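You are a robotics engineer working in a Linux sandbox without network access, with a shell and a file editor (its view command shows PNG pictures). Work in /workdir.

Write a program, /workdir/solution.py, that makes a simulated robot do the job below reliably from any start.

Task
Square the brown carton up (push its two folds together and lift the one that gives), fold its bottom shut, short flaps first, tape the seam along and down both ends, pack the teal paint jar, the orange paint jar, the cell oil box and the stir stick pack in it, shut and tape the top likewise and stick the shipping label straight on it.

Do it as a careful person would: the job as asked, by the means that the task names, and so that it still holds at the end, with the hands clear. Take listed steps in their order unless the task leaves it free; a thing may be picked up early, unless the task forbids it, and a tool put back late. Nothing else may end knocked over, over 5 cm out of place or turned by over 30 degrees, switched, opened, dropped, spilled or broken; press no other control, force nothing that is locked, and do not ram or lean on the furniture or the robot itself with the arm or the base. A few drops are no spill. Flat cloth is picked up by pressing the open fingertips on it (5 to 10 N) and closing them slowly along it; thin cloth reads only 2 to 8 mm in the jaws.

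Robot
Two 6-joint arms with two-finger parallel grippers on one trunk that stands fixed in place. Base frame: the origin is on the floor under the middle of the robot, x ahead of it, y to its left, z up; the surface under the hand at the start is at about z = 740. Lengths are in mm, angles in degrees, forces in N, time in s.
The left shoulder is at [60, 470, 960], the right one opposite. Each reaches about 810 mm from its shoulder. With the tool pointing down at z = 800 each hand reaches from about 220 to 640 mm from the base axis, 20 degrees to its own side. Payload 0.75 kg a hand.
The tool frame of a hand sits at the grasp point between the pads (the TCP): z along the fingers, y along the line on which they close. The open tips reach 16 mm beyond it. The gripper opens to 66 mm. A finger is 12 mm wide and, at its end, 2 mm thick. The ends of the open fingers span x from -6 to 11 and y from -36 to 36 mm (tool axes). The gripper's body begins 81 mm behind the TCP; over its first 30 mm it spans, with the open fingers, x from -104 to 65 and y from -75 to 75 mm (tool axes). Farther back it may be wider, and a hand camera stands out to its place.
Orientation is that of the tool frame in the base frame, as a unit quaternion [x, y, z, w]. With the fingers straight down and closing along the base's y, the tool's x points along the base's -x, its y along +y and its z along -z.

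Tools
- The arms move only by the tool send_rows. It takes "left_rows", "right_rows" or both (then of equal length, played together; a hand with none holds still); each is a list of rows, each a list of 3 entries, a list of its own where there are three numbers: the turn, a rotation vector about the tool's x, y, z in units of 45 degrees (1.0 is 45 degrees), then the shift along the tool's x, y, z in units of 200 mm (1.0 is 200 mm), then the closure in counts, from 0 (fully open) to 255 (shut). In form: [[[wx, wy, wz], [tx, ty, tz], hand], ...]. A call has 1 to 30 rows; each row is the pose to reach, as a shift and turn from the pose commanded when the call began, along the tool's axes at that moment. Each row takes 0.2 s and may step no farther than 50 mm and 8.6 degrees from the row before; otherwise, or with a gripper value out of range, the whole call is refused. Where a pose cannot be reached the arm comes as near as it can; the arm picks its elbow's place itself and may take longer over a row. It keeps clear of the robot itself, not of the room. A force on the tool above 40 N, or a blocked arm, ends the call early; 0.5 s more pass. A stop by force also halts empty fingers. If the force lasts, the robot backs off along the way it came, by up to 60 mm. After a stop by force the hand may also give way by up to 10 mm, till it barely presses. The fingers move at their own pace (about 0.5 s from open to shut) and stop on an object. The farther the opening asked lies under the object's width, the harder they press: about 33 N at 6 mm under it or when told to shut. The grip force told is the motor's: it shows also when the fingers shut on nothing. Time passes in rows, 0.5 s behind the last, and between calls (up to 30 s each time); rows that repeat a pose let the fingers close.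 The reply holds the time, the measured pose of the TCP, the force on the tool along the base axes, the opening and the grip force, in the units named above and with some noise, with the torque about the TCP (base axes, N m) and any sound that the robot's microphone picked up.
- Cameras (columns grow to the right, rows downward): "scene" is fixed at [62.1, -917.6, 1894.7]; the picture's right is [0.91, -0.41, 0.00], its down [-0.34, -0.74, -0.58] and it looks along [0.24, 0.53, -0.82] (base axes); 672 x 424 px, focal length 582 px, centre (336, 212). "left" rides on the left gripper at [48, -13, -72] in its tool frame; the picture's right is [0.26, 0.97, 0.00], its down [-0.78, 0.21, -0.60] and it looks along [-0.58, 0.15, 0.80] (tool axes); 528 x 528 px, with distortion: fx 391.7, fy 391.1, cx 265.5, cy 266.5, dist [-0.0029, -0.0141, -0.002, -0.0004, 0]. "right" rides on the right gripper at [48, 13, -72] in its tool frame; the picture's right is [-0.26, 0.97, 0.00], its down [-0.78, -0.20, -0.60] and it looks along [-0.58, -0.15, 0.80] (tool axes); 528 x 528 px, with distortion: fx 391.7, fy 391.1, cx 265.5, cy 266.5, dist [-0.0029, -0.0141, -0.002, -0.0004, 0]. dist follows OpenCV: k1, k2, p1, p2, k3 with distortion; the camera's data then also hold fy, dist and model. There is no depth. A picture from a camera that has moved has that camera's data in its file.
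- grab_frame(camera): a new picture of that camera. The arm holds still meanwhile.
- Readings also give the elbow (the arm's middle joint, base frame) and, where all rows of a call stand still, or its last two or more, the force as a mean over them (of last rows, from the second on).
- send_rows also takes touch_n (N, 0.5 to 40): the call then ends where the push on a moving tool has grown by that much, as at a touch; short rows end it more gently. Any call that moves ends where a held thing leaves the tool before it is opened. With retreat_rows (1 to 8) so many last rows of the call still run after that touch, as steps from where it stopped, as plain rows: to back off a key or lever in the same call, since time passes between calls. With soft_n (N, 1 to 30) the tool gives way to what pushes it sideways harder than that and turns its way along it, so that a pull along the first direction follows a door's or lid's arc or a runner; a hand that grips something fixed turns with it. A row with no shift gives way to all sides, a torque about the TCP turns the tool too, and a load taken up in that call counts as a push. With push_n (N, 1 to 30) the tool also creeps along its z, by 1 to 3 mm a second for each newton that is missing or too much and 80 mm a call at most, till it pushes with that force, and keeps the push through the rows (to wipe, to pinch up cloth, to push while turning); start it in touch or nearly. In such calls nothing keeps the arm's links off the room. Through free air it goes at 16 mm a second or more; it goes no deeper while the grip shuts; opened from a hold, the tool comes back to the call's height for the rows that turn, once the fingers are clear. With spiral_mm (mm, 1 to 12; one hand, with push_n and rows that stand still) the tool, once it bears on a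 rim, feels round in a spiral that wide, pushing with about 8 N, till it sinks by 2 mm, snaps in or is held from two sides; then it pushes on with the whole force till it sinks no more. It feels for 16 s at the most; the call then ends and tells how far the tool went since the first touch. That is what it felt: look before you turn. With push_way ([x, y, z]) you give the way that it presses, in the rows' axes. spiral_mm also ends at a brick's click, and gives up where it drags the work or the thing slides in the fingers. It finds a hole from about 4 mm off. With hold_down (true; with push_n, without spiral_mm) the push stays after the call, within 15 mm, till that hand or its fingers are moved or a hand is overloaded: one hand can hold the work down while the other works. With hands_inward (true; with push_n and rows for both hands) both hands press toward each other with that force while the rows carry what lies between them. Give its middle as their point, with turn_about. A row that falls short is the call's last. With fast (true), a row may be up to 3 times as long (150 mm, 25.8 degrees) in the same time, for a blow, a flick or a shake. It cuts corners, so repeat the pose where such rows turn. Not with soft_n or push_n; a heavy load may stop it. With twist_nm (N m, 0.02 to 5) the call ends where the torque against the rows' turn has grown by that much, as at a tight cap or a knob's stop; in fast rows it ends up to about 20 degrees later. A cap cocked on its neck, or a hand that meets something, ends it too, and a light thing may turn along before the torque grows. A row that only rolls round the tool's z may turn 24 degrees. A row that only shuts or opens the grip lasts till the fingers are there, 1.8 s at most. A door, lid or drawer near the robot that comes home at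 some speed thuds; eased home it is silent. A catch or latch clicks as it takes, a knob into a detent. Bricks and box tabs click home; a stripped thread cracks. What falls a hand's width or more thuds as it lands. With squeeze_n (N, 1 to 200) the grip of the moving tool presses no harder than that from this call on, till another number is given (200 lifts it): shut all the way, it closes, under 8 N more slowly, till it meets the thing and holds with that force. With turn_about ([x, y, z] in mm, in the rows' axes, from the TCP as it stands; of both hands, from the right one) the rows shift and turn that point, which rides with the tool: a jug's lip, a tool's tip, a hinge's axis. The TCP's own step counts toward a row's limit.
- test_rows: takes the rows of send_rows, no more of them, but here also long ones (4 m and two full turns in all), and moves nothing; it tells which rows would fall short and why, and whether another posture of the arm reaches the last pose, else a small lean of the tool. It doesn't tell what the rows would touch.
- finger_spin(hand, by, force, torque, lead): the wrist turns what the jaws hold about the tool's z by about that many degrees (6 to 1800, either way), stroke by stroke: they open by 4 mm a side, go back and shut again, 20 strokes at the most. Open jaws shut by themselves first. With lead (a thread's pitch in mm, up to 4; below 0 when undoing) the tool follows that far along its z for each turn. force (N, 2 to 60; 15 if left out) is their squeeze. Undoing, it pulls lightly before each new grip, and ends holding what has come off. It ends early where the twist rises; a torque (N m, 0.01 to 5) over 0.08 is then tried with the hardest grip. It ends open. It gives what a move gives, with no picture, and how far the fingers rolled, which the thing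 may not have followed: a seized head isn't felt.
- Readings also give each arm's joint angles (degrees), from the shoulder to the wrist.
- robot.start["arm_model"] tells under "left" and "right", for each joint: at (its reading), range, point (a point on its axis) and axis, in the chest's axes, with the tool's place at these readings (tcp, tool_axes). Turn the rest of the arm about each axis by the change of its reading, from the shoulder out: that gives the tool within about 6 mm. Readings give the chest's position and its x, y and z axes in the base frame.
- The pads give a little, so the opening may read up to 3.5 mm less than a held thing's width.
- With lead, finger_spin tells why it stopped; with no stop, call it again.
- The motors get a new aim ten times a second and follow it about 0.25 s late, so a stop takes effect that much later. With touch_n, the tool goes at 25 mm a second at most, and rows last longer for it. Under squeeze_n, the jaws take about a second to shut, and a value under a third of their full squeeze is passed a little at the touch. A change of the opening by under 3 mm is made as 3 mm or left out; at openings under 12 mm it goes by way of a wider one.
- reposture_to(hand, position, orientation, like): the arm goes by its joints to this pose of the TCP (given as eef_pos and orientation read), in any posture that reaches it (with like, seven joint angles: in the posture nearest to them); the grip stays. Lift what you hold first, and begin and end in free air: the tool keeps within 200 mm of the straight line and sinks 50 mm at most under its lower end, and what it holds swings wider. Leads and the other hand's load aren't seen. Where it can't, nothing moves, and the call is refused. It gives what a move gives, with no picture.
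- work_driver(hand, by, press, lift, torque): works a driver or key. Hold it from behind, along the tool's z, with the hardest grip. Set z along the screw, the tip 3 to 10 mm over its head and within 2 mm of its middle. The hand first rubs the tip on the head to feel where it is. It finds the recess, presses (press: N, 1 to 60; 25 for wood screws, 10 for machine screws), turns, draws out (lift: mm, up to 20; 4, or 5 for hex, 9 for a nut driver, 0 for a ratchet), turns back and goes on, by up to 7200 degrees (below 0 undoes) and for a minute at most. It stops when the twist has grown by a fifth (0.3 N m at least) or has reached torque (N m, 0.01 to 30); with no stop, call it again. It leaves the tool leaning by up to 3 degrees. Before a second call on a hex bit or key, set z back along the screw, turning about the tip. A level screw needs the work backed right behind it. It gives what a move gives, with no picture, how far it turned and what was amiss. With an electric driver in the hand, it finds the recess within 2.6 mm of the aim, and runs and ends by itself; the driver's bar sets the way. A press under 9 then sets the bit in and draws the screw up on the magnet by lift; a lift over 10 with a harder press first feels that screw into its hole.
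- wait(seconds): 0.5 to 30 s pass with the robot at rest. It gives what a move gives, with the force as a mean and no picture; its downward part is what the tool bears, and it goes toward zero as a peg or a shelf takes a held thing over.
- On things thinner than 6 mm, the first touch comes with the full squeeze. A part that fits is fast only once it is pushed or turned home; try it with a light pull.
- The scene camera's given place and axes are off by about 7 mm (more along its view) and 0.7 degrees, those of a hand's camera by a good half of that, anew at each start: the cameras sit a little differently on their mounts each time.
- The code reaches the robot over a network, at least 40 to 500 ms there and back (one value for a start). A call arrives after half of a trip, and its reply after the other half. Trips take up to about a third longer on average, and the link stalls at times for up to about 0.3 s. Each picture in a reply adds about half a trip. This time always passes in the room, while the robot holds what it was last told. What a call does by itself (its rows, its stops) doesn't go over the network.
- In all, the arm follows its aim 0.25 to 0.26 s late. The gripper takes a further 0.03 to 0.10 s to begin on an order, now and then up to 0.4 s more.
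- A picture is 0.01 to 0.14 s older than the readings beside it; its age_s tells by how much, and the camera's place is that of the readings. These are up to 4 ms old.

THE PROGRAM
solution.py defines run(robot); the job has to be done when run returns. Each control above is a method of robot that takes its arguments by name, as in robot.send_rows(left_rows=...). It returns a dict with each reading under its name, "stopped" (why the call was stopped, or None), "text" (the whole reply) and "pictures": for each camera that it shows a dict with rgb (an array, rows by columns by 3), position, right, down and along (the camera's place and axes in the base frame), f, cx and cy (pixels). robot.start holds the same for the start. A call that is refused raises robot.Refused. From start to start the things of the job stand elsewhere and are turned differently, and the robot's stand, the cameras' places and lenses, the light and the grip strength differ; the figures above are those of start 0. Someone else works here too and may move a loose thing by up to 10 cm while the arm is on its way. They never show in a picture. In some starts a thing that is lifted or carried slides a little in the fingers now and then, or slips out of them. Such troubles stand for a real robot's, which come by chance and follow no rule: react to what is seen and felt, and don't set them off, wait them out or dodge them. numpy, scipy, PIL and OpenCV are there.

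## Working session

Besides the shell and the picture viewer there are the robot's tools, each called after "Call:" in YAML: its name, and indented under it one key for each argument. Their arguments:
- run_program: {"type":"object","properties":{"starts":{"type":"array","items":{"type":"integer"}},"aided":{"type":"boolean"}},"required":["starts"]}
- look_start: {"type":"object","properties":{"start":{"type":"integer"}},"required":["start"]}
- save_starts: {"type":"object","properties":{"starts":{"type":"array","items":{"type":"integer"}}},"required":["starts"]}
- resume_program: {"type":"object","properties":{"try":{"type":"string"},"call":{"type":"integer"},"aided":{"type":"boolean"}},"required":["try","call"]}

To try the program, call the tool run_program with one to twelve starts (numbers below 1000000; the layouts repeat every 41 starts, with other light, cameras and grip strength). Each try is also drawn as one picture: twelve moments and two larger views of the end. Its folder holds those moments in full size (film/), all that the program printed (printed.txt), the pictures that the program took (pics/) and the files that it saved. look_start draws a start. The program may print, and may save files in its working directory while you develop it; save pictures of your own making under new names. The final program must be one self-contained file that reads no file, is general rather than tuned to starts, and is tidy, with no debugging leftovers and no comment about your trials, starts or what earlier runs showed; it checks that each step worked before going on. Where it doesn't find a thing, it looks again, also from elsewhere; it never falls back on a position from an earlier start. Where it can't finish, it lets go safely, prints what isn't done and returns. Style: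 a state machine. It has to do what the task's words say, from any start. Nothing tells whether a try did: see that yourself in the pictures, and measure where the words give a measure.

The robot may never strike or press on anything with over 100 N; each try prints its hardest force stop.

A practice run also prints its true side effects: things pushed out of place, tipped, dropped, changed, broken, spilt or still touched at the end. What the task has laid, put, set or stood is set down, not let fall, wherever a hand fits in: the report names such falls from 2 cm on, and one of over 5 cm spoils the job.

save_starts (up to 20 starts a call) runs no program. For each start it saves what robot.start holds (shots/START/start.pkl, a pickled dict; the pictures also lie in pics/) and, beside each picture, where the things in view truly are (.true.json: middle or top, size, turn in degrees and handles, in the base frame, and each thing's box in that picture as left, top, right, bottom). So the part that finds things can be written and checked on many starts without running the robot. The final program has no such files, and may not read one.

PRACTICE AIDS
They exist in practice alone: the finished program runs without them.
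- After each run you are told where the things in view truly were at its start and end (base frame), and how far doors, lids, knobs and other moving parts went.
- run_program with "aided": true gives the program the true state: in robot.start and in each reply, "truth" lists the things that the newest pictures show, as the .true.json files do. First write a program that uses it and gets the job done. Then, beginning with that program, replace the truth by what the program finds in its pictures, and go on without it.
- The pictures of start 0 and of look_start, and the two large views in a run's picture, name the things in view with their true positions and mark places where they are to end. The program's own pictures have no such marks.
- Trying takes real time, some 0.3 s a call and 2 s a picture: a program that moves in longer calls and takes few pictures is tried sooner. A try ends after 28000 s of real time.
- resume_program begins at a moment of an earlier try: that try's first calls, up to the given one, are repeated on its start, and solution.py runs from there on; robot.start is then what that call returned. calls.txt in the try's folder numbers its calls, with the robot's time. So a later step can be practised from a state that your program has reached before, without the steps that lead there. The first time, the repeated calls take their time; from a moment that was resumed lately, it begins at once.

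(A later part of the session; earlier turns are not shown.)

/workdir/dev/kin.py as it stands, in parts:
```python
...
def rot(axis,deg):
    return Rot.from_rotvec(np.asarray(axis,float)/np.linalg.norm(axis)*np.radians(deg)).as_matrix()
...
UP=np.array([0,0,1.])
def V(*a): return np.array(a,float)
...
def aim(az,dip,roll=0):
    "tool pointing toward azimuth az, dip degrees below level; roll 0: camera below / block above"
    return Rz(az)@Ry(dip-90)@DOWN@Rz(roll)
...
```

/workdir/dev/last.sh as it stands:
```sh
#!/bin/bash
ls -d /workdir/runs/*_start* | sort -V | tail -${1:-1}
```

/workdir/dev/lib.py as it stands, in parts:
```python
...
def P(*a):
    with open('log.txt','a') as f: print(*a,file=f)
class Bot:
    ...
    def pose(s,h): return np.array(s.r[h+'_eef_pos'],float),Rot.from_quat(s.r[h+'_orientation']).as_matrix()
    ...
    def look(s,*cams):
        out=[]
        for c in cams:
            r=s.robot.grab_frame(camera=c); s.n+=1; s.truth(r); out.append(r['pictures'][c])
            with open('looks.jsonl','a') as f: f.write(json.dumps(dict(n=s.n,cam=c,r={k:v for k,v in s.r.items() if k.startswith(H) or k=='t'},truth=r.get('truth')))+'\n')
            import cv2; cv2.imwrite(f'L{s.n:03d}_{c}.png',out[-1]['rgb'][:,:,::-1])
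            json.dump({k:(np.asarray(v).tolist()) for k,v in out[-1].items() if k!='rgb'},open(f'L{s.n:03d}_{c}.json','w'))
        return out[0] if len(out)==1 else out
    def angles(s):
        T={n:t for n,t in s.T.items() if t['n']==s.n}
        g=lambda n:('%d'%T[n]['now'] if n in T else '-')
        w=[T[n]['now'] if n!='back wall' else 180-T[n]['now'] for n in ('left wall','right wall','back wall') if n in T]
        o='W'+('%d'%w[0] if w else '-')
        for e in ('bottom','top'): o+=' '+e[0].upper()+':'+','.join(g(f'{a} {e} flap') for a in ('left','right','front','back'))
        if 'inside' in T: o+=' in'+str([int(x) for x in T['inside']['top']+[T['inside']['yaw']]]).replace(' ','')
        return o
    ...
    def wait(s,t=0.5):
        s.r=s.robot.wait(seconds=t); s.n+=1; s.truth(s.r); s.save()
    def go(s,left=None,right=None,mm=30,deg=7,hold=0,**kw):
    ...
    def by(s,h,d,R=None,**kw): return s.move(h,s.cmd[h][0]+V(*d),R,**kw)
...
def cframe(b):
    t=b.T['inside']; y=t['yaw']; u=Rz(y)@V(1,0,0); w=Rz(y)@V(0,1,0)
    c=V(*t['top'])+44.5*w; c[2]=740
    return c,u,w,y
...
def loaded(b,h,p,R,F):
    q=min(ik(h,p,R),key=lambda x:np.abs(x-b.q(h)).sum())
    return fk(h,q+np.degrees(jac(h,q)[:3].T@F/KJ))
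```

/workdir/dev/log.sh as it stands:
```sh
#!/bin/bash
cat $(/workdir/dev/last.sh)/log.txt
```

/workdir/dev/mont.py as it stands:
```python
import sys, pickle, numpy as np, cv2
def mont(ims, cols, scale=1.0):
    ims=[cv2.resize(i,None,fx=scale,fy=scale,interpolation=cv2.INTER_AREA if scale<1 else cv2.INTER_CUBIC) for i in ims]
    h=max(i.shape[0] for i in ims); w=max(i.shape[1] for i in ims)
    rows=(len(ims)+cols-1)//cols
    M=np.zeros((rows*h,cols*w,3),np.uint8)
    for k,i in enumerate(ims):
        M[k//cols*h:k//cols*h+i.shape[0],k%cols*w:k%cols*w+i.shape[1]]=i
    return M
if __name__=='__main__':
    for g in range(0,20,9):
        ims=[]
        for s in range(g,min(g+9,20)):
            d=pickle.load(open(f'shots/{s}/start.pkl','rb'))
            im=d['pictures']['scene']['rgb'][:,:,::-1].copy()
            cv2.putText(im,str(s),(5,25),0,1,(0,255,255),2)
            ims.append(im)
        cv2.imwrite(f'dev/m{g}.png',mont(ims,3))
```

View /workdir/dev/a.png

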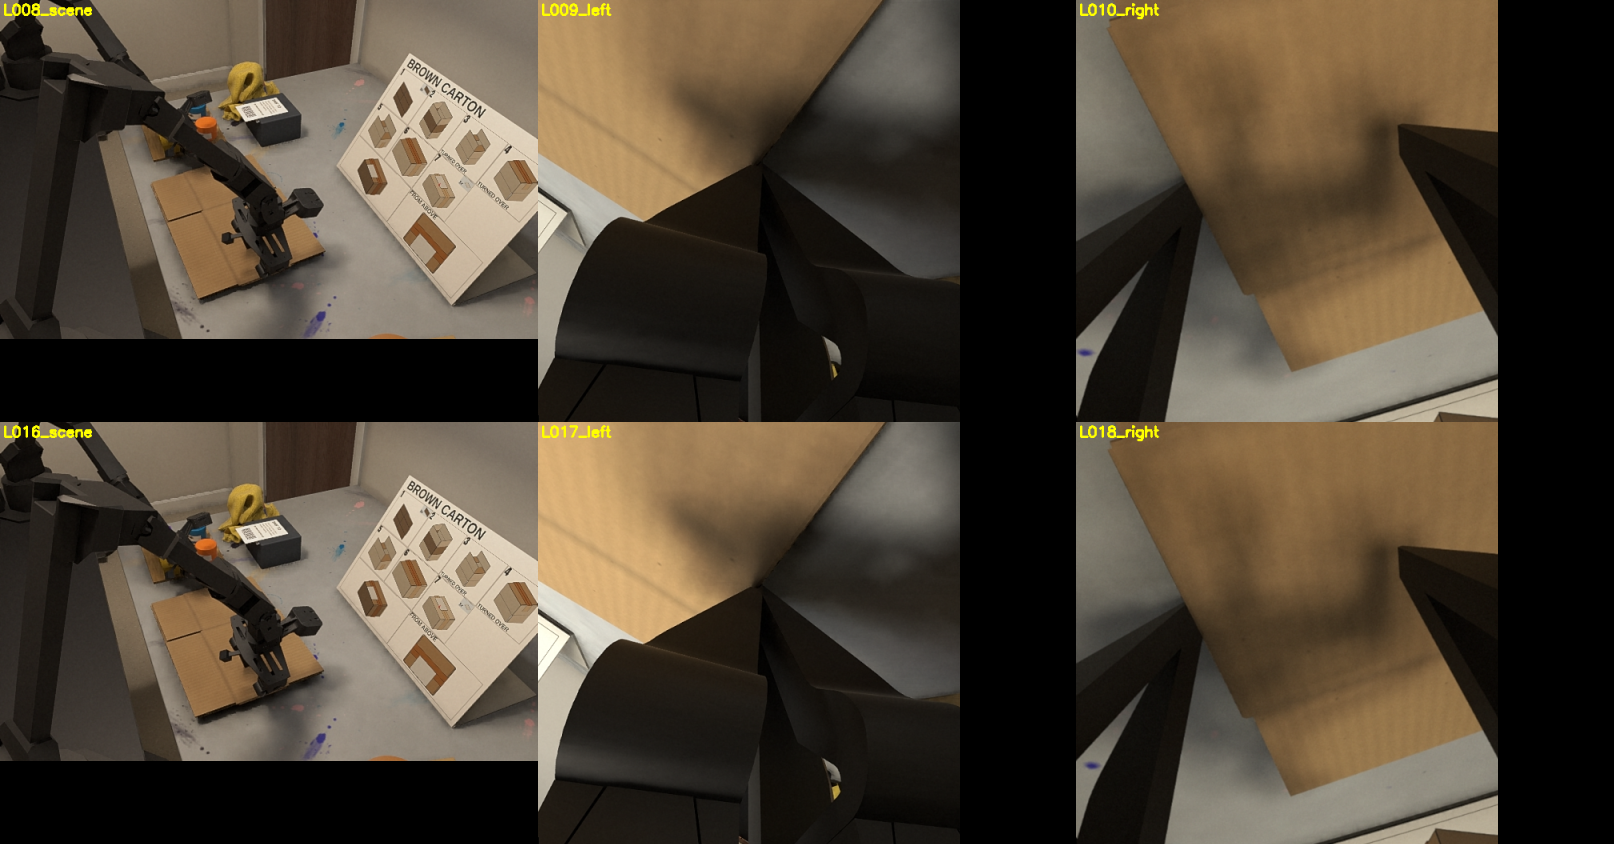

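```bash
cd /workdir; cat > solution.py <<'E'
import sys; sys.path.insert(0,'/workdir/dev')
from lib import *
def run(robot):
    b=Bot(robot)
    c,u,w,y=cframe(b)
    RL=aim(y+5,60,-90); RR=rot(w,8)@aim(y+90,88)
    pl=c-112*u; pr=c+270*u
    TL=lambda z: pl+UP*z-RL@V(2,0,16)
    TR=lambda z: pr+UP*z-RR@V(2,0,16)
    b.go(left=(TL(120),RL,255),right=(TR(120),RR,255))
    b.go(left=(TL(25),RL),right=(TR(25),RR))
    b.go(left=(TL(-9),RL),right=(TR(-3),RR),mm=8)
    b.by('right',(0,0,9))
    b.by('right',-32*u)
    p0={h:b.pose(h)[0] for h in H}
    for f in (4,8,12,16,19,22,25):
        b.go(left=loaded(b,'left',p0['left']-UP*8,RL,f*u),right=loaded(b,'right',p0['right']+UP*(5+f*.6),RR,-f*u),mm=6)
        if f==8: b.look('scene','left','right')
    b.look('scene','left','right')
E
```

```text
(no output)
```

Call:
run_program:
  starts: [7]
  aided: true

```text
start 7: the program ran to its end; ended at 18 s after 18 calls; force stops 0; side effects: kit box is still touched; kit box back is still touched; kit box left is still touched; picture: runs/017_start7/film.png
truly, at the start (base frame, mm): brown carton middle [393.0, -88.0, 742.0], turned -87.0 degrees; teal paint jar middle [440.0, 258.0, 769.0], turned -91.0 degrees; brown carton inside top [349.0, -90.0, 818.0], turned -87.0 degrees; orange paint jar middle [438.0, 158.0, 769.0], turned -91.0 degrees; cell oil box middle [341.0, 275.0, 766.0], turned -91.0 degrees; stir stick pack middle [339.0, 172.0, 761.0], turned -91.0 degrees; shipping label middle [576.0, 122.0, 815.0], turned -91.0 degrees; order board middle [384.0, 209.0, 744.0], turned -91.0 degrees; brown carton left bottom flap middle [307.0, -62.0, 748.0], turned to 0.0 degrees (shut 90.0, open 0.0); brown carton front bottom flap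 middle [305.0, -92.0, 742.0], turned to 0.0 degrees (shut 90.0, open 0.0); brown carton left wall middle [392.0, -58.0, 748.0], turned to 2.0 degrees (shut 90.0, open 0.0); brown carton back bottom flap middle [312.0, -242.0, 751.0], turned to 0.0 degrees (shut 90.0, open 0.0); brown carton back wall middle [401.0, -238.0, 751.0], turned to 178.0 degrees (shut 90.0, open 0.0); brown carton left top flap middle [477.0, -53.0, 748.0], turned to 0.0 degrees (shut 90.0, open 0.0); brown carton front top flap middle [482.0, -83.0, 742.0], turned to 0.0 degrees (shut 90.0, open 0.0); brown carton right bottom flap middle [318.0, -272.0, 744.0], turned to -0.0 degrees (shut 90.0, open 0.0)
truly, at the end (base frame, mm): brown carton middle [396.0, -73.0, 742.0], turned -89.0 degrees; brown carton inside top [351.0, -74.0, 818.0], turned -89.0 degrees; orange paint jar middle [438.0, 158.0, 769.0], turned -91.0 degrees; cell oil box middle [341.0, 275.0, 766.0], turned -91.0 degrees; stir stick pack middle [339.0, 172.0, 761.0], turned -91.0 degrees; shipping label middle [576.0, 122.0, 815.0], turned -91.0 degrees; brown carton right wall middle [400.0, -252.0, 753.0], turned to 8.4 degrees (shut 90.0, open 0.0); brown carton left wall middle [395.0, -42.0, 757.0], turned to 8.4 degrees (shut 90.0, open 0.0); brown carton left top flap middle [480.0, -40.0, 757.0], turned to -0.0 degrees (shut 90.0, open 0.0); brown carton back wall middle [399.0, -221.0, 767.0], turned to 171.6 degrees (shut 90.0, open 0.0); brown carton right top flap middle [485.0, -250.0, 753.0], turned to -0.0 degrees (shut 90.0, open 0.0); brown carton right bottom flap middle [315.0, -254.0, 753.0], turned to -0.0 degrees (shut 90.0, open 0.0); brown carton left bottom flap middle [310.0, -44.0, 757.0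], turned to 0.0 degrees (shut 90.0, open 0.0); brown carton back top flap middle [488.0, -219.0, 767.0], turned to -0.0 degrees (shut 90.0, open 0.0); brown carton back bottom flap middle [310.0, -223.0, 767.0], turned to 0.0 degrees (shut 90.0, open 0.0); brown carton front bottom flap middle [307.0, -75.0, 742.0], turned to 0.0 degrees (shut 90.0, open 0.0)
truly, parts that move: brown carton left bottom flap turns from 90 (shut) to 0 (open) degrees: 0 at the start, 0 to 0 on the way, 0 at the end; brown carton front bottom flap turns from 90 (shut) to 0 (open) degrees: 0 at the start, 0 to 0 on the way, 0 at the end; brown carton left wall turns from 90 (shut) to 0 (open) degrees: 2 at the start, 2 to 8.4 on the way, 8.4 at the end; brown carton back bottom flap turns from 90 (shut) to 0 (open) degrees: 0 at the start, 0 to 0 on the way, 0 at the end; brown carton back wall turns from 90 (shut) to 0 (open) degrees: 178 at the start, 171.6 to 178 on the way, 171.6 at the end; brown carton left top flap turns from 90 (shut) to 0 (open) degrees: 0 at the start, 0 to 0 on the way, -0 at the end; brown carton front top flap turns from 90 (shut) to 0 (open) degrees: 0 at the start, 0 to 0 on the way, 0 at the end; brown carton right bottom flap turns from 90 (shut) to 0 (open) degrees: -0 at the start, -0 to -0 on the way, -0 at the end
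```

```bash
cd /workdir; dev/log.sh | cut -c1-130 | tail -16
```

```text
#4 r p[ 409 -356  758] e[ 0  4 -4] F[ 7  2 -6] g0 W2 B:0,0,-,- T:0,0,0,0 in[349,-90,818,-87] 
#5 r p[ 406 -335  760] e[-1 -7 -2] F[-6 -7  0] g0 W2 B:0,0,-,- T:0,0,0,0 in[352,-75,819,-88] 
#6 l p[400  38 752] e[9 8 6] F[-8 11  8] g0 W2 B:0,0,-,- T:0,0,0,0 in[352,-74,820,-88] 
#6 r p[ 406 -334  763] e[ 1 -7 -5] F[ 8 -3 -6] g0 W2 B:0,0,-,- T:0,0,0,0 in[352,-74,820,-88] 
#7 l p[402  37 752] e[18 14  4] F[ 0 10  9] g0 W2 B:0,0,-,- T:0,0,0,0 in[352,-74,820,-88] 
#7 r p[ 405 -334  764] e[  3 -15  -7] F[ 7 -8 -7] g0 W2 B:0,0,-,- T:0,0,0,0 in[352,-74,820,-88] 
#11 l p[402  37 752] e[24 21  2] F[-3 16 10] g0 W2 B:0,0,0,0 T:0,0,-,0 in[352,-73,821,-88] 
#11 r p[ 405 -335  766] e[  6 -23  -7] F[  8 -10  -6] g0 W2 B:0,0,0,0 T:0,0,-,0 in[352,-73,821,-88] 
#12 l p[402  37 752] e[32 28  0] F[-1 17  9] g0 W2 B:0,0,0,0 T:0,0,-,0 in[351,-72,821,-89] 
#12 r p[ 403 -334  769] e[  7 -30  -8] F[  4 -15  -6] g0 W2 B:0,0,0,0 T:0,0,-,0 in[351,-72,821,-89] 
#13 l p[402  37 752] e[37 33 -1] F[-4 22  9] g0 W2 B:0,0,0,0 T:0,0,-,0 in[351,-72,822,-89] 
#13 r p[ 402 -334  770] e[  8 -36  -9] F[  2 -19  -5] g0 W2 B:0,0,0,0 T:0,0,-,0 in[351,-72,822,-89] 
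#14 l p[402  37 752] e[42 38 -3] F[-4 25 12] g0 W2 B:0,0,0,0 T:0,0,-,0 in[351,-71,822,-89] 
#14 r p[ 402 -334  772] e[ 10 -42  -8] F[  3 -25  -4] g0 W2 B:0,0,0,0 T:0,0,-,0 in[351,-71,822,-89] 
#15 l p[402  36 751] e[48 43 -5] F[-1 24  9] g0 W8 B:0,0,0,0 T:0,0,-,0 in[351,-74,818,-89] 
#15 r p[ 402 -334  776] e[ 12 -47  -8] F[  2 -24  -4] g0 W8 B:0,0,0,0 T:0,0,-,0 in[351,-74,818,-89] 
```

```bash
cd /workdir; cat solution.py; cat dev/lib.py; cat dev/kin.py
```

```text
import sys; sys.path.insert(0,'/workdir/dev')
from lib import *
def run(robot):
    b=Bot(robot)
    c,u,w,y=cframe(b)
    RL=aim(y+5,60,-90); RR=rot(w,8)@aim(y+90,88)
    pl=c-112*u; pr=c+270*u
    TL=lambda z: pl+UP*z-RL@V(2,0,16)
    TR=lambda z: pr+UP*z-RR@V(2,0,16)
    b.go(left=(TL(120),RL,255),right=(TR(120),RR,255))
    b.go(left=(TL(25),RL),right=(TR(25),RR))
    b.go(left=(TL(-9),RL),right=(TR(-3),RR),mm=8)
    b.by('right',(0,0,9))
    b.by('right',-32*u)
    p0={h:b.pose(h)[0] for h in H}
    for f in (4,8,12,16,19,22,25):
        b.go(left=loaded(b,'left',p0['left']-UP*8,RL,f*u),right=loaded(b,'right',p0['right']+UP*(5+f*.6),RR,-f*u),mm=6)
        if f==8: b.look('scene','left','right')
    b.look('scene','left','right')
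import numpy as np, pickle, glob, os, json
from kin import *
np.set_printoptions(precision=1,suppress=True,linewidth=200)
H=('left','right')
def rv(R): return Rot.from_matrix(R).as_rotvec(degrees=True)
def mat(v): return Rot.from_rotvec(v,degrees=True).as_matrix()
def key(r): return (r.get('t'),tuple(r['left_eef_pos']),tuple(r['right_eef_pos']))
def P(*a):
    with open('log.txt','a') as f: print(*a,file=f)
class Bot:
    def __init__(s,robot):
        s.robot=robot; r=s.r=robot.start; s.n=0; s.mem={}; s.T={}; s.log={}; s.verbose=True
        s.cmd={h:s.pose(h) for h in H}; s.g={h:0 for h in H}
        if r['t']>0:
            best=(1e9,None,None); k0=key(r)
            for f in sorted(glob.glob('/workdir/runs/*/states.pkl'),reverse=True)[:60]:
                try: L=pickle.load(open(f,'rb'))
                except Exception: continue
                for k,v in L.items():
                    d=abs(k[0]-k0[0])*2+np.abs(V(*k[1],*k[2])-V(*k0[1],*k0[2])).sum()
                    if d<best[0]-1e-6: best=(d,f,v)
            s.cmd,s.g,s.mem,s.n,s.T=pickle.loads(best[2]); P('resumed from',best[1],s.n,'dist %.1f'%best[0])
        s.truth(r)
    def truth(s,r):
        for t in r.get('truth') or []:
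            t['n']=s.n; s.T[t['name'].replace('brown carton ','')]=t
    def save(s):
        with open('moves.jsonl','a') as f: f.write(json.dumps(dict(n=s.n,cmd={h:[s.cmd[h][0].tolist(),s.cmd[h][1].tolist()] for h in H},r={k:v for k,v in s.r.items() if k.startswith(H) or k in('t','stopped','truth')}))+'\n')
        s.log[key(s.r)]=pickle.dumps((s.cmd,s.g,s.mem,s.n,s.T)); pickle.dump(s.log,open('states.pkl','wb'))
    def pose(s,h): return np.array(s.r[h+'_eef_pos'],float),Rot.from_quat(s.r[h+'_orientation']).as_matrix()
    def q(s,h): return q6(s.r[h+'_joint angles'])
    def F(s,h): return np.array(s.r[h+'_ft_force'])
    def look(s,*cams):
        out=[]
        for c in cams:
            r=s.robot.grab_frame(camera=c); s.n+=1; s.truth(r); out.append(r['pictures'][c])
            with open('looks.jsonl','a') as f: f.write(json.dumps(dict(n=s.n,cam=c,r={k:v for k,v in s.r.items() if k.startswith(H) or k=='t'},truth=r.get('truth')))+'\n')
            import cv2; cv2.imwrite(f'L{s.n:03d}_{c}.png',out[-1]['rgb'][:,:,::-1])
            json.dump({k:(np.asarray(v).tolist()) for k,v in out[-1].items() if k!='rgb'},open(f'L{s.n:03d}_{c}.json','w'))
        return out[0] if len(out)==1 else out
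    def angles(s):
        T={n:t for n,t in s.T.items() if t['n']==s.n}
        g=lambda n:('%d'%T[n]['now'] if n in T else '-')
        w=[T[n]['now'] if n!='back wall' else 180-T[n]['now'] for n in ('left wall','right wall','back wall') if n in T]
        o='W'+('%d'%w[0] if w else '-')
        for e in ('bottom','top'): o+=' '+e[0].upper()+':'+','.join(g(f'{a} {e} flap') for a in ('left','right','front','back'))
        if 'inside' in T: o+=' in'+str([int(x) for x in T['inside']['top']+[T['inside']['yaw']]]).replace(' ','')
        return o
    def report(s,hands):
        if not s.verbose: return
        r=s.r
        for h in hands:
            p,R=s.pose(h)
            P(f"#{s.n} {h[0]} p{p.round().astype(int)} e{(p-s.cmd[h][0]).round().astype(int)} F{s.F(h).round().astype(int)} g{r[h+'_finger_gap']:.0f}",s.angles(), (r['stopped'] or '')[:70])
        extra={k:v for k,v in r.items() if not k.startswith(('left_','right_','left joints','right joints','chest','stop')) and k not in('stopped','text','t','truth','pictures')}
        if extra: P('    ',extra)
    def wait(s,t=0.5):
        s.r=s.robot.wait(seconds=t); s.n+=1; s.truth(s.r); s.save()
    def go(s,left=None,right=None,mm=30,deg=7,hold=0,**kw):
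        "left/right: list of waypoints (p,R[,grip]); equal counts; None entries keep"
        W={h:w for h,w in (('left',left),('right',right)) if w is not None}
        W={h:([w] if isinstance(w,tuple) else w) for h,w in W.items()}
        cur={h:(*s.cmd[h],s.g[h]) for h in W}; seq={h:[] for h in W}
        for i in range(max(len(w) for w in W.values())):
            nxt={}
            for h in W:
                w=W[h][min(i,len(W[h])-1)]
                nxt[h]=(cur[h][0] if w[0] is None else np.array(w[0],float),cur[h][1] if w[1] is None else w[1],w[2] if len(w)>2 else cur[h][2])
            n=max(1,int(np.ceil(max(max(np.linalg.norm(nxt[h][0]-cur[h][0])/mm,np.linalg.norm(rv(cur[h][1].T@nxt[h][1]))/deg) for h in W)-1e-6)))
            for h in W:
                v=rv(cur[h][1].T@nxt[h][1])
                for k in range(1,n+1): seq[h].append((cur[h][0]+(nxt[h][0]-cur[h][0])*k/n,cur[h][1]@mat(v*k/n),nxt[h][2]))
            cur=nxt
        for h in W: seq[h]+= [seq[h][-1]]*hold
        N=len(seq[h])
        for h in W:
            q=s.q(h)
            for k,(p,R,g) in enumerate(seq[h]):
                sol=ik(h,p,R)
                qn=min(sol,key=lambda x:np.abs(x-q).sum()) if sol else None
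                if qn is None or (np.abs(qn-q).max()>60 and abs(q[4])>6): raise RuntimeError(f'{h} row {k}/{N} unreachable from {q} p={p} sol={sol}')
                q=qn
        for a in range(0,N,30):
            args={}
            for h in W:
                p0,R0=s.cmd[h]
                args[h+'_rows']=[[(rv(R0.T@R)/45).tolist(),(R0.T@(p-p0)/200).tolist(),int(g)] for p,R,g in seq[h][a:a+30]]
            s.r=s.robot.send_rows(**args,**kw); s.n+=1; s.truth(s.r)
            for h in W:
                p,R,g=seq[h][a:a+30][-1]; s.g[h]=g
                s.cmd[h]=(p,R)
                if s.r['stopped'] or 'push_n' in kw or 'soft_n' in kw:
                    pm,Rm=s.pose(h); s.cmd[h]=(pm,Rm if np.linalg.norm(rv(Rm.T@R))>3 else R)
            s.save(); s.report(W)
            if s.r['stopped']: return False
        return True
    def move(s,h,p=None,R=None,g=None,**kw):
        return s.go(**{h:(p,R,s.g[h] if g is None else g)},**kw)
    def settle(s,**goal):
        s.go(**{h:(s.cmd[h][0]+p-s.pose(h)[0],R@s.pose(h)[1].T@s.cmd[h][1]) for h,(p,R) in goal.items()})
    def reach(s,h,p,R=None,g=None,**kw):
        R=s.cmd[h][1] if R is None else R
        s.move(h,p,R,g,**kw); s.settle(**{h:(np.array(p,float),R)})
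    def by(s,h,d,R=None,**kw): return s.move(h,s.cmd[h][0]+V(*d),R,**kw)
    def grip(s,h,g,**kw): return s.go(**{h:(None,None,g)},hold=2,**kw)
    def jpath(s,h,p,R,pick=None):
        q0=min(ik(h,*s.cmd[h]),key=lambda q:np.abs(q-s.q(h)).sum())
        sol=ik(h,np.array(p,float),R)
        if pick is not None: sol=[q for q in sol if np.sign(q[4])==pick]
        q1=min(sol,key=lambda q:np.abs(q-q0).sum())
        n=int(np.abs(q1-q0).max()/4)+1
        return [fk(h,q0+(q1-q0)*k/n) for k in range(1,n+1)]
    def jmove(s,h,p,R,pick=None,**kw): return s.go(**{h:s.jpath(h,p,R,pick)},**kw)
def cframe(b):
    t=b.T['inside']; y=t['yaw']; u=Rz(y)@V(1,0,0); w=Rz(y)@V(0,1,0)
    c=V(*t['top'])+44.5*w; c[2]=740
    return c,u,w,y
def tip(p,R,x=0,z=16): return np.array(p,float)-R@V(x,0,z)
KJ=V(72,450,370,65,150,20)
def loaded(b,h,p,R,F):
    q=min(ik(h,p,R),key=lambda x:np.abs(x-b.q(h)).sum())
    return fk(h,q+np.degrees(jac(h,q)[:3].T@F/KJ))
import numpy as np
from scipy.spatial.transform import Rotation as Rot
def rot(axis,deg):
    return Rot.from_rotvec(np.asarray(axis,float)/np.linalg.norm(axis)*np.radians(deg)).as_matrix()
def Rx(a):
    c,s=np.cos(np.radians(a)),np.sin(np.radians(a)); return np.array([[1,0,0],[0,c,-s],[0,s,c]])
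def Ry(a):
    c,s=np.cos(np.radians(a)),np.sin(np.radians(a)); return np.array([[c,0,s],[0,1,0],[-s,0,c]])
def Rz(a):
    c,s=np.cos(np.radians(a)),np.sin(np.radians(a)); return np.array([[c,-s,0],[s,c,0],[0,0,1]])
DOWN=np.diag([-1.,1,-1])
UP=np.array([0,0,1.])
def V(*a): return np.array(a,float)
def unit(v): return np.asarray(v,float)/np.linalg.norm(v)
def aim(az,dip,roll=0):
    "tool pointing toward azimuth az, dip degrees below level; roll 0: camera below / block above"
    return Rz(az)@Ry(dip-90)@DOWN@Rz(roll)
def frame(z,x=None,y=None):
    z=unit(z)
    if x is not None:
        x=unit(x-z*(z@x)); return np.c_[x,np.cross(z,x),z]
    y=unit(y-z*(z@y)); return np.c_[np.cross(y,z),y,z]
SH={'left':V(60,470,960),'right':V(60,-470,960)}
SG={'left':-1,'right':1}
L1,L2,L3,OFF=305.94,300.,199.9,11.31
LO=V(-175,-104,2,-175,-105,-175); HI=V(175,70,178,175,126,175)
T0=Ry(-90)@DOWN
def chain(h,q):
    s=SG[h]
    A=Rz(s*q[0]); B=A@Ry(q[1]); e=SH[h]+B@V(60,0,300)
    C=B@Ry(q[2]-90); w=e+C@V(L2,0,0)
    D=C@Rx(s*q[3]); E=D@Ry(q[4]); F=E@Rx(s*q[5])
    return e,w,w+F@V(L3,0,0),F@T0,(A,B,C,D,E,F)
def fk(h,q):
    c=chain(h,q); return c[2],c[3]
def ik(h,p,R):
    s=SG[h]; w=p-L3*R[:,2]-SH[h]
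    r=np.hypot(w[0],w[1]); d=np.linalg.norm(w)
    c=(d*d-L1*L1-L2*L2)/(2*L1*L2)
    if abs(c)>1: return []
    bend=np.degrees(np.arccos(c))
    el=np.degrees(np.arctan2(w[2],r)+np.arctan2(L2*np.sin(np.radians(bend)),L1+L2*c))
    q1=s*np.degrees(np.arctan2(w[1],w[0])); q2=90-OFF-el; q3=bend+OFF
    M=(Rz(s*q1)@Ry(q2+q3-90)).T@R@T0.T
    out=[]
    for sg in (1,-1):
        q5=sg*np.degrees(np.arccos(np.clip(M[0,0],-1,1)))
        q4=np.degrees(np.arctan2(sg*M[1,0],-sg*M[2,0])); q6=np.degrees(np.arctan2(sg*M[0,1],sg*M[0,2]))
        q=V(q1,q2,q3,s*q4,q5,s*q6)
        if (q>=LO).all() and (q<=HI).all(): out.append(q)
    return out
def jac(h,q):
    e,w,p,R,(A,B,C,D,E,F)=chain(h,q); s=SG[h]
    ax=[s*UP,A[:,1],A[:,1],s*C[:,0],D[:,1],s*E[:,0]]; pt=[SH[h],SH[h],e,w,w,w]
    return np.array([np.r_[np.cross(a,(p-o)/1000),a] for a,o in zip(ax,pt)]).T
def q6(j): return np.delete(np.array(j,float),2)
if __name__=='__main__':
    import pickle
    for s in (0,5,27):
        d=pickle.load(open(f'/workdir/shots/{s}/start.pkl','rb'))
        for h in SH:
            q=q6(d[h+'_joint angles']); p,R=fk(h,q); Rm=Rot.from_quat(d[h+'_orientation']).as_matrix()
            print(h,(p-d[h+'_eef_pos']).round(1),Rot.from_matrix(R@Rm.T).as_rotvec(degrees=True).round(2),[x.round(1) for x in ik(h,np.array(d[h+'_eef_pos']),Rm)],q)
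    print(fk('right',V(24.6,-2.6,107.5,-12.5,52.8,30.2)),Rot.from_quat([0,0.976,0.002,0.216]).as_matrix())
```

View /workdir/start0/pics/000_scene.png

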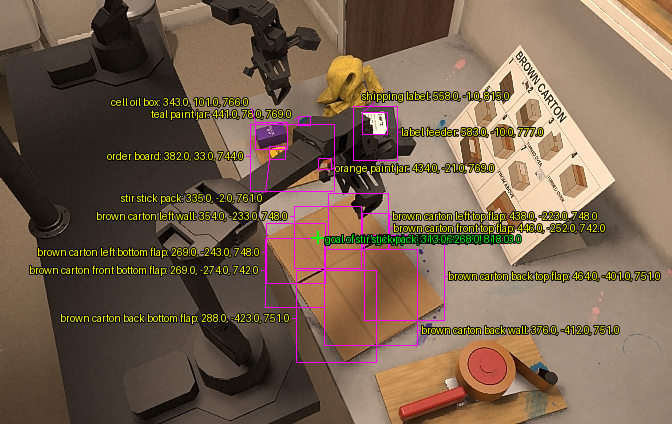

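```bash
cd /workdir; ls runs; cat runs/017_start7/log.txt; cat runs/017_start7/calls.txt; cat shots/7/pics/*scene.true.json | head -c 6000; cat dev/cam.py dev/pm.py dev/log.sh dev/last.sh
```

```text
002_start1
005_start0
006_start7
007_start7
008_start7
009_start7
010_start7
011_start7
012_start7
013_start7
014_start7
015_start31
015_start7
016_start7
017_start7
#1 l p[388  35 876] e[-1  3  2] F[-5  6  2] g0 W2 B:0,0,-,0 T:0,0,-,0 in[349,-90,818,-87] 
#1 r p[ 409 -356  880] e[0 4 4] F[2 0 3] g0 W2 B:0,0,-,0 T:0,0,-,0 in[349,-90,818,-87] 
#2 l p[391  31 787] e[ 3 -1  8] F[ 1 -2  3] g0 W2 B:0,0,-,- T:0,0,0,0 in[349,-90,818,-87] 
#2 r p[ 412 -355  786] e[3 4 5] F[1 1 4] g0 W2 B:0,0,-,- T:0,0,0,0 in[349,-90,818,-87] 
#3 l p[390  32 752] e[1 0 7] F[-3  3  6] g0 W2 B:0,0,-,- T:0,0,0,0 in[349,-90,818,-87] 
#3 r p[ 412 -355  757] e[3 4 4] F[1 1 3] g0 W2 B:0,0,-,- T:0,0,0,0 in[349,-90,818,-87] 
#4 r p[ 409 -356  758] e[ 0  4 -4] F[ 7  2 -6] g0 W2 B:0,0,-,- T:0,0,0,0 in[349,-90,818,-87] 
#5 r p[ 406 -335  760] e[-1 -7 -2] F[-6 -7  0] g0 W2 B:0,0,-,- T:0,0,0,0 in[352,-75,819,-88] 
#6 l p[400  38 752] e[9 8 6] F[-8 11  8] g0 W2 B:0,0,-,- T:0,0,0,0 in[352,-74,820,-88] 
#6 r p[ 406 -334  763] e[ 1 -7 -5] F[ 8 -3 -6] g0 W2 B:0,0,-,- T:0,0,0,0 in[352,-74,820,-88] 
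#7 l p[402  37 752] e[18 14  4] F[ 0 10  9] g0 W2 B:0,0,-,- T:0,0,0,0 in[352,-74,820,-88] 
#7 r p[ 405 -334  764] e[  3 -15  -7] F[ 7 -8 -7] g0 W2 B:0,0,-,- T:0,0,0,0 in[352,-74,820,-88] 
#11 l p[402  37 752] e[24 21  2] F[-3 16 10] g0 W2 B:0,0,0,0 T:0,0,-,0 in[352,-73,821,-88] 
#11 r p[ 405 -335  766] e[  6 -23  -7] F[  8 -10  -6] g0 W2 B:0,0,0,0 T:0,0,-,0 in[352,-73,821,-88] 
#12 l p[402  37 752] e[32 28  0] F[-1 17  9] g0 W2 B:0,0,0,0 T:0,0,-,0 in[351,-72,821,-89] 
#12 r p[ 403 -334  769] e[  7 -30  -8] F[  4 -15  -6] g0 W2 B:0,0,0,0 T:0,0,-,0 in[351,-72,821,-89] 
#13 l p[402  37 752] e[37 33 -1] F[-4 22  9] g0 W2 B:0,0,0,0 T:0,0,-,0 in[351,-72,822,-89] 
#13 r p[ 402 -334  770] e[  8 -36  -9] F[  2 -19  -5] g0 W2 B:0,0,0,0 T:0,0,-,0 in[351,-72,822,-89] 
#14 l p[402  37 752] e[42 38 -3] F[-4 25 12] g0 W2 B:0,0,0,0 T:0,0,-,0 in[351,-71,822,-89] 
#14 r p[ 402 -334  772] e[ 10 -42  -8] F[  3 -25  -4] g0 W2 B:0,0,0,0 T:0,0,-,0 in[351,-71,822,-89] 
#15 l p[402  36 751] e[48 43 -5] F[-1 24  9] g0 W8 B:0,0,0,0 T:0,0,-,0 in[351,-74,818,-89] 
#15 r p[ 402 -334  776] e[ 12 -47  -8] F[  2 -24  -4] g0 W8 B:0,0,0,0 T:0,0,-,0 in[351,-74,818,-89] 
1 2.8 s send_rows
2 4.3 s send_rows
3 6.0 s send_rows
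4 6.9 s send_rows
5 8.0 s send_rows
6 9.1 s send_rows
7 10.2 s send_rows
8 10.3 s grab_frame
9 10.7 s grab_frame
10 11.0 s grab_frame
11 12.2 s send_rows
12 13.2 s send_rows
13 14.3 s send_rows
14 15.6 s send_rows
15 16.7 s send_rows
16 16.9 s grab_frame
17 17.2 s grab_frame
18 17.5 s grab_frame
{"time_s": 0.0, "things": [{"name": "brown carton", "centre": [393.0, -88.0, 742.0], "size": [210.0, 101.0, 4.0], "yaw": -87.0, "tilt": 0, "foot_top_z": [740.0, 743.0]}, {"name": "teal paint jar", "centre": [440.0, 258.0, 769.0], "size": [54.0, 54.0, 42.0], "yaw": -91.0, "tilt": 0, "foot_top_z": [748.0, 790.0], "box": [233, 123, 259, 152]}, {"name": "brown carton inside", "top": [349.0, -90.0, 818.0], "size": [198.0, 138.0], "yaw": -87.0}, {"name": "orange paint jar", "centre": [438.0, 158.0, 769.0], "size": [54.0, 54.0, 42.0], "yaw": -91.0, "tilt": 0, "foot_top_z": [748.0, 790.0], "box": [244, 146, 272, 177]}, {"name": "cell oil box", "centre": [341.0, 275.0, 766.0], "size": [40.0, 75.0, 36.0], "yaw": -91.0, "tilt": 0, "foot_top_z": [748.0, 784.0], "box": [178, 130, 219, 160]}, {"name": "stir stick pack", "centre": [339.0, 172.0, 761.0], "size": [105.0, 40.0, 26.0], "yaw": -91.0, "tilt": 0, "foot_top_z": [748.0, 774.0], "box": [194, 152, 226, 194]}, {"name": "shipping label", "centre": [576.0, 122.0, 815.0], "size": [76.0, 114.0, 0.0], "yaw": -91.0, "tilt": 0, "foot_top_z": [814.0, 816.0], "box": [294, 122, 360, 152]}, {"name": "order board", "centre": [384.0, 209.0, 744.0], "size": [200.0, 190.0, 8.0], "yaw": -91.0, "tilt": 0, "foot_top_z": [740.0, 748.0], "box": [174, 133, 285, 203]}, {"name": "brown carton left bottom flap", "centre": [307.0, -62.0, 748.0], "handles": [[278.0, -88.0, 749.0]], "moves": "turns", "axis": [0.05, -1.0, 0.03], "pivot": [345.0, -60.0, 748.0], "now":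 0.0, "shut_open": [90.0, 0.0], "box": [192, 224, 259, 287]}, {"name": "brown carton front bottom flap", "centre": [305.0, -92.0, 742.0], "handles": [[273.0, -60.0, 742.0]], "moves": "turns", "axis": [-0.05, 1.0, 0.0], "pivot": [343.0, -90.0, 742.0], "now": 0.0, "shut_open": [90.0, 0.0], "box": [190, 237, 256, 317]}, {"name": "brown carton left wall", "centre": [392.0, -58.0, 748.0], "moves": "turns", "axis": [-1.0, -0.05, 0.0], "pivot": [396.0, -133.0, 749.0], "now": 2.0, "shut_open": [90.0, 0.0], "box": [231, 209, 311, 272]}, {"name": "brown carton back bottom flap", "centre": [312.0, -242.0, 751.0], "handles": [[284.0, -278.0, 751.0]], "moves": "turns", "axis": [0.05, -1.0, 0.0], "pivot": [350.0, -240.0, 751.0], "now": 0.0, "shut_open": [90.0, 0.0], "box": [213, 274, 307, 388]}, {"name": "brown carton back wall", "centre": [401.0, -238.0, 751.0], "moves": "turns", "axis": [-1.0, -0.05, 0.0], "pivot": [406.0, -342.0, 749.0], "now": 178.0, "shut_open": [90.0, 0.0], "box": [256, 254, 373, 369]}, {"name": "brown carton left top flap", "centre": [477.0, -53.0, 748.0], "handles": [[506.0, -52.0, 748.0]], "moves": "turns", "axis": [-0.05, 1.0, -0.03], "pivot": [438.0, -55.0, 748.0], "now": 0.0, "shut_open": [90.0, 0.0], "box": [280, 199, 350, 255]}, {"name": "brown carton front top flap", "centre": [482.0, -83.0, 742.0], "handles": [[512.0, -82.0, 742.0]], "moves": "turns", "axis": [0.05, -1.0, 0.0], "pivot": [444.0, -85.0, 742.0], "now": 0.0, "shut_open": [90.0, 0.0], "box": [314, 200, 351, 255]}, {"name": "brown carton right bottom flap", "centre": [318.0, -272.0, 744.0], "handles": [[287.0, -250.0, 744.0]], "moves": "turns", "axis": [-0.05, 1.0, -0.03], "pivot": [356.0, -270.0, 744.0], "now": -0.0, "shut_open": [90.0, 0.0], "box": [259, 368, 307, 388]}]}import json,numpy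 as np,cv2
np.set_printoptions(precision=1,suppress=True,linewidth=200)
def load(f):
    c=json.load(open(f.replace('.png','.json'))); c={k:(np.array(v) if isinstance(v,list) else v) for k,v in c.items()}
    c['bgr']=cv2.imread(f); return c
def KD(c): return np.array([[c['f'],0,c['cx']],[0,c.get('fy',c['f']),c['cy']],[0,0,1.]]),np.array(c.get('dist',np.zeros(5)),float)
def ray(c,uv):
    K,D=KD(c); n=cv2.undistortPoints(np.array(uv,float).reshape(-1,1,2),K,D).reshape(-1,2)
    return n[:,:1]*c['right']+n[:,1:]*c['down']+c['along']
def onz(c,uv,z):
    d=ray(c,uv); return c['position']+d*((z-c['position'][2])/d[:,2:])
def proj(c,P):
    K,D=KD(c); X=(np.reshape(P,(-1,3))-c['position'])@np.c_[c['right'],c['down'],c['along']]
    return cv2.projectPoints(X,np.zeros(3),np.zeros(3),K,D)[0].reshape(-1,2)
def zoom(f,x0,y0,x1,y1,s,gamma=1):
    im=cv2.imread(f)[y0:y1,x0:x1]; im=(255*(im/255.)**gamma).astype(np.uint8)
    return cv2.resize(im,None,fx=s,fy=s,interpolation=cv2.INTER_CUBIC)
#!/usr/bin/env python3
# usage: pm.py out cols scale files...
import sys; sys.path.insert(0,'/workdir/dev')
from mont import *
import os
out,cols,sc=sys.argv[1],int(sys.argv[2]),float(sys.argv[3])
ims=[]
for f in sys.argv[4:]:
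    im=cv2.imread(f); cv2.putText(im,os.path.basename(f)[:-4],(4,18),0,0.6,(0,255,255),2); ims.append(im)
cv2.imwrite(out,mont(ims,cols,sc))
#!/bin/bash
cat $(/workdir/dev/last.sh)/log.txt
#!/bin/bash
ls -d /workdir/runs/*_start* | sort -V | tail -${1:-1}
```

```bash
cd /workdir; cat > solution.py <<'E'
import sys; sys.path.insert(0,'/workdir/dev')
from lib import *
def run(robot):
    b=Bot(robot)
    c,u,w,y=cframe(b)
    RL=aim(y+5,60,-90); RR=rot(w,8)@aim(y+90,88)
    pl=b.pose('left')[0]
    P(c,u,w)
    def TR(th):
        t=np.radians(th)
        return c+u*(105+150*np.cos(t)+5)+UP*(3.5+150*np.sin(t)-15)-RR@V(2,0,16)
    for th,f in ((15,15),(22,10),(30,7),(45,5),(60,4),(75,3),(90,3)):
        b.go(left=loaded(b,'left',pl-UP*8,RL,f*u),right=loaded(b,'right',TR(th),RR,-f*u),mm=12)
    b.look('scene')
    for th in (90,100,110,120):
        b.go(right=loaded(b,'right',TR(th),RR,-3*u),mm=12)
        b.go(right=(TR(90)+u*60,RR))
        b.wait(2); P('after',th,b.angles())
    b.look('scene','left','right')
E
```

```text
(no output)
```

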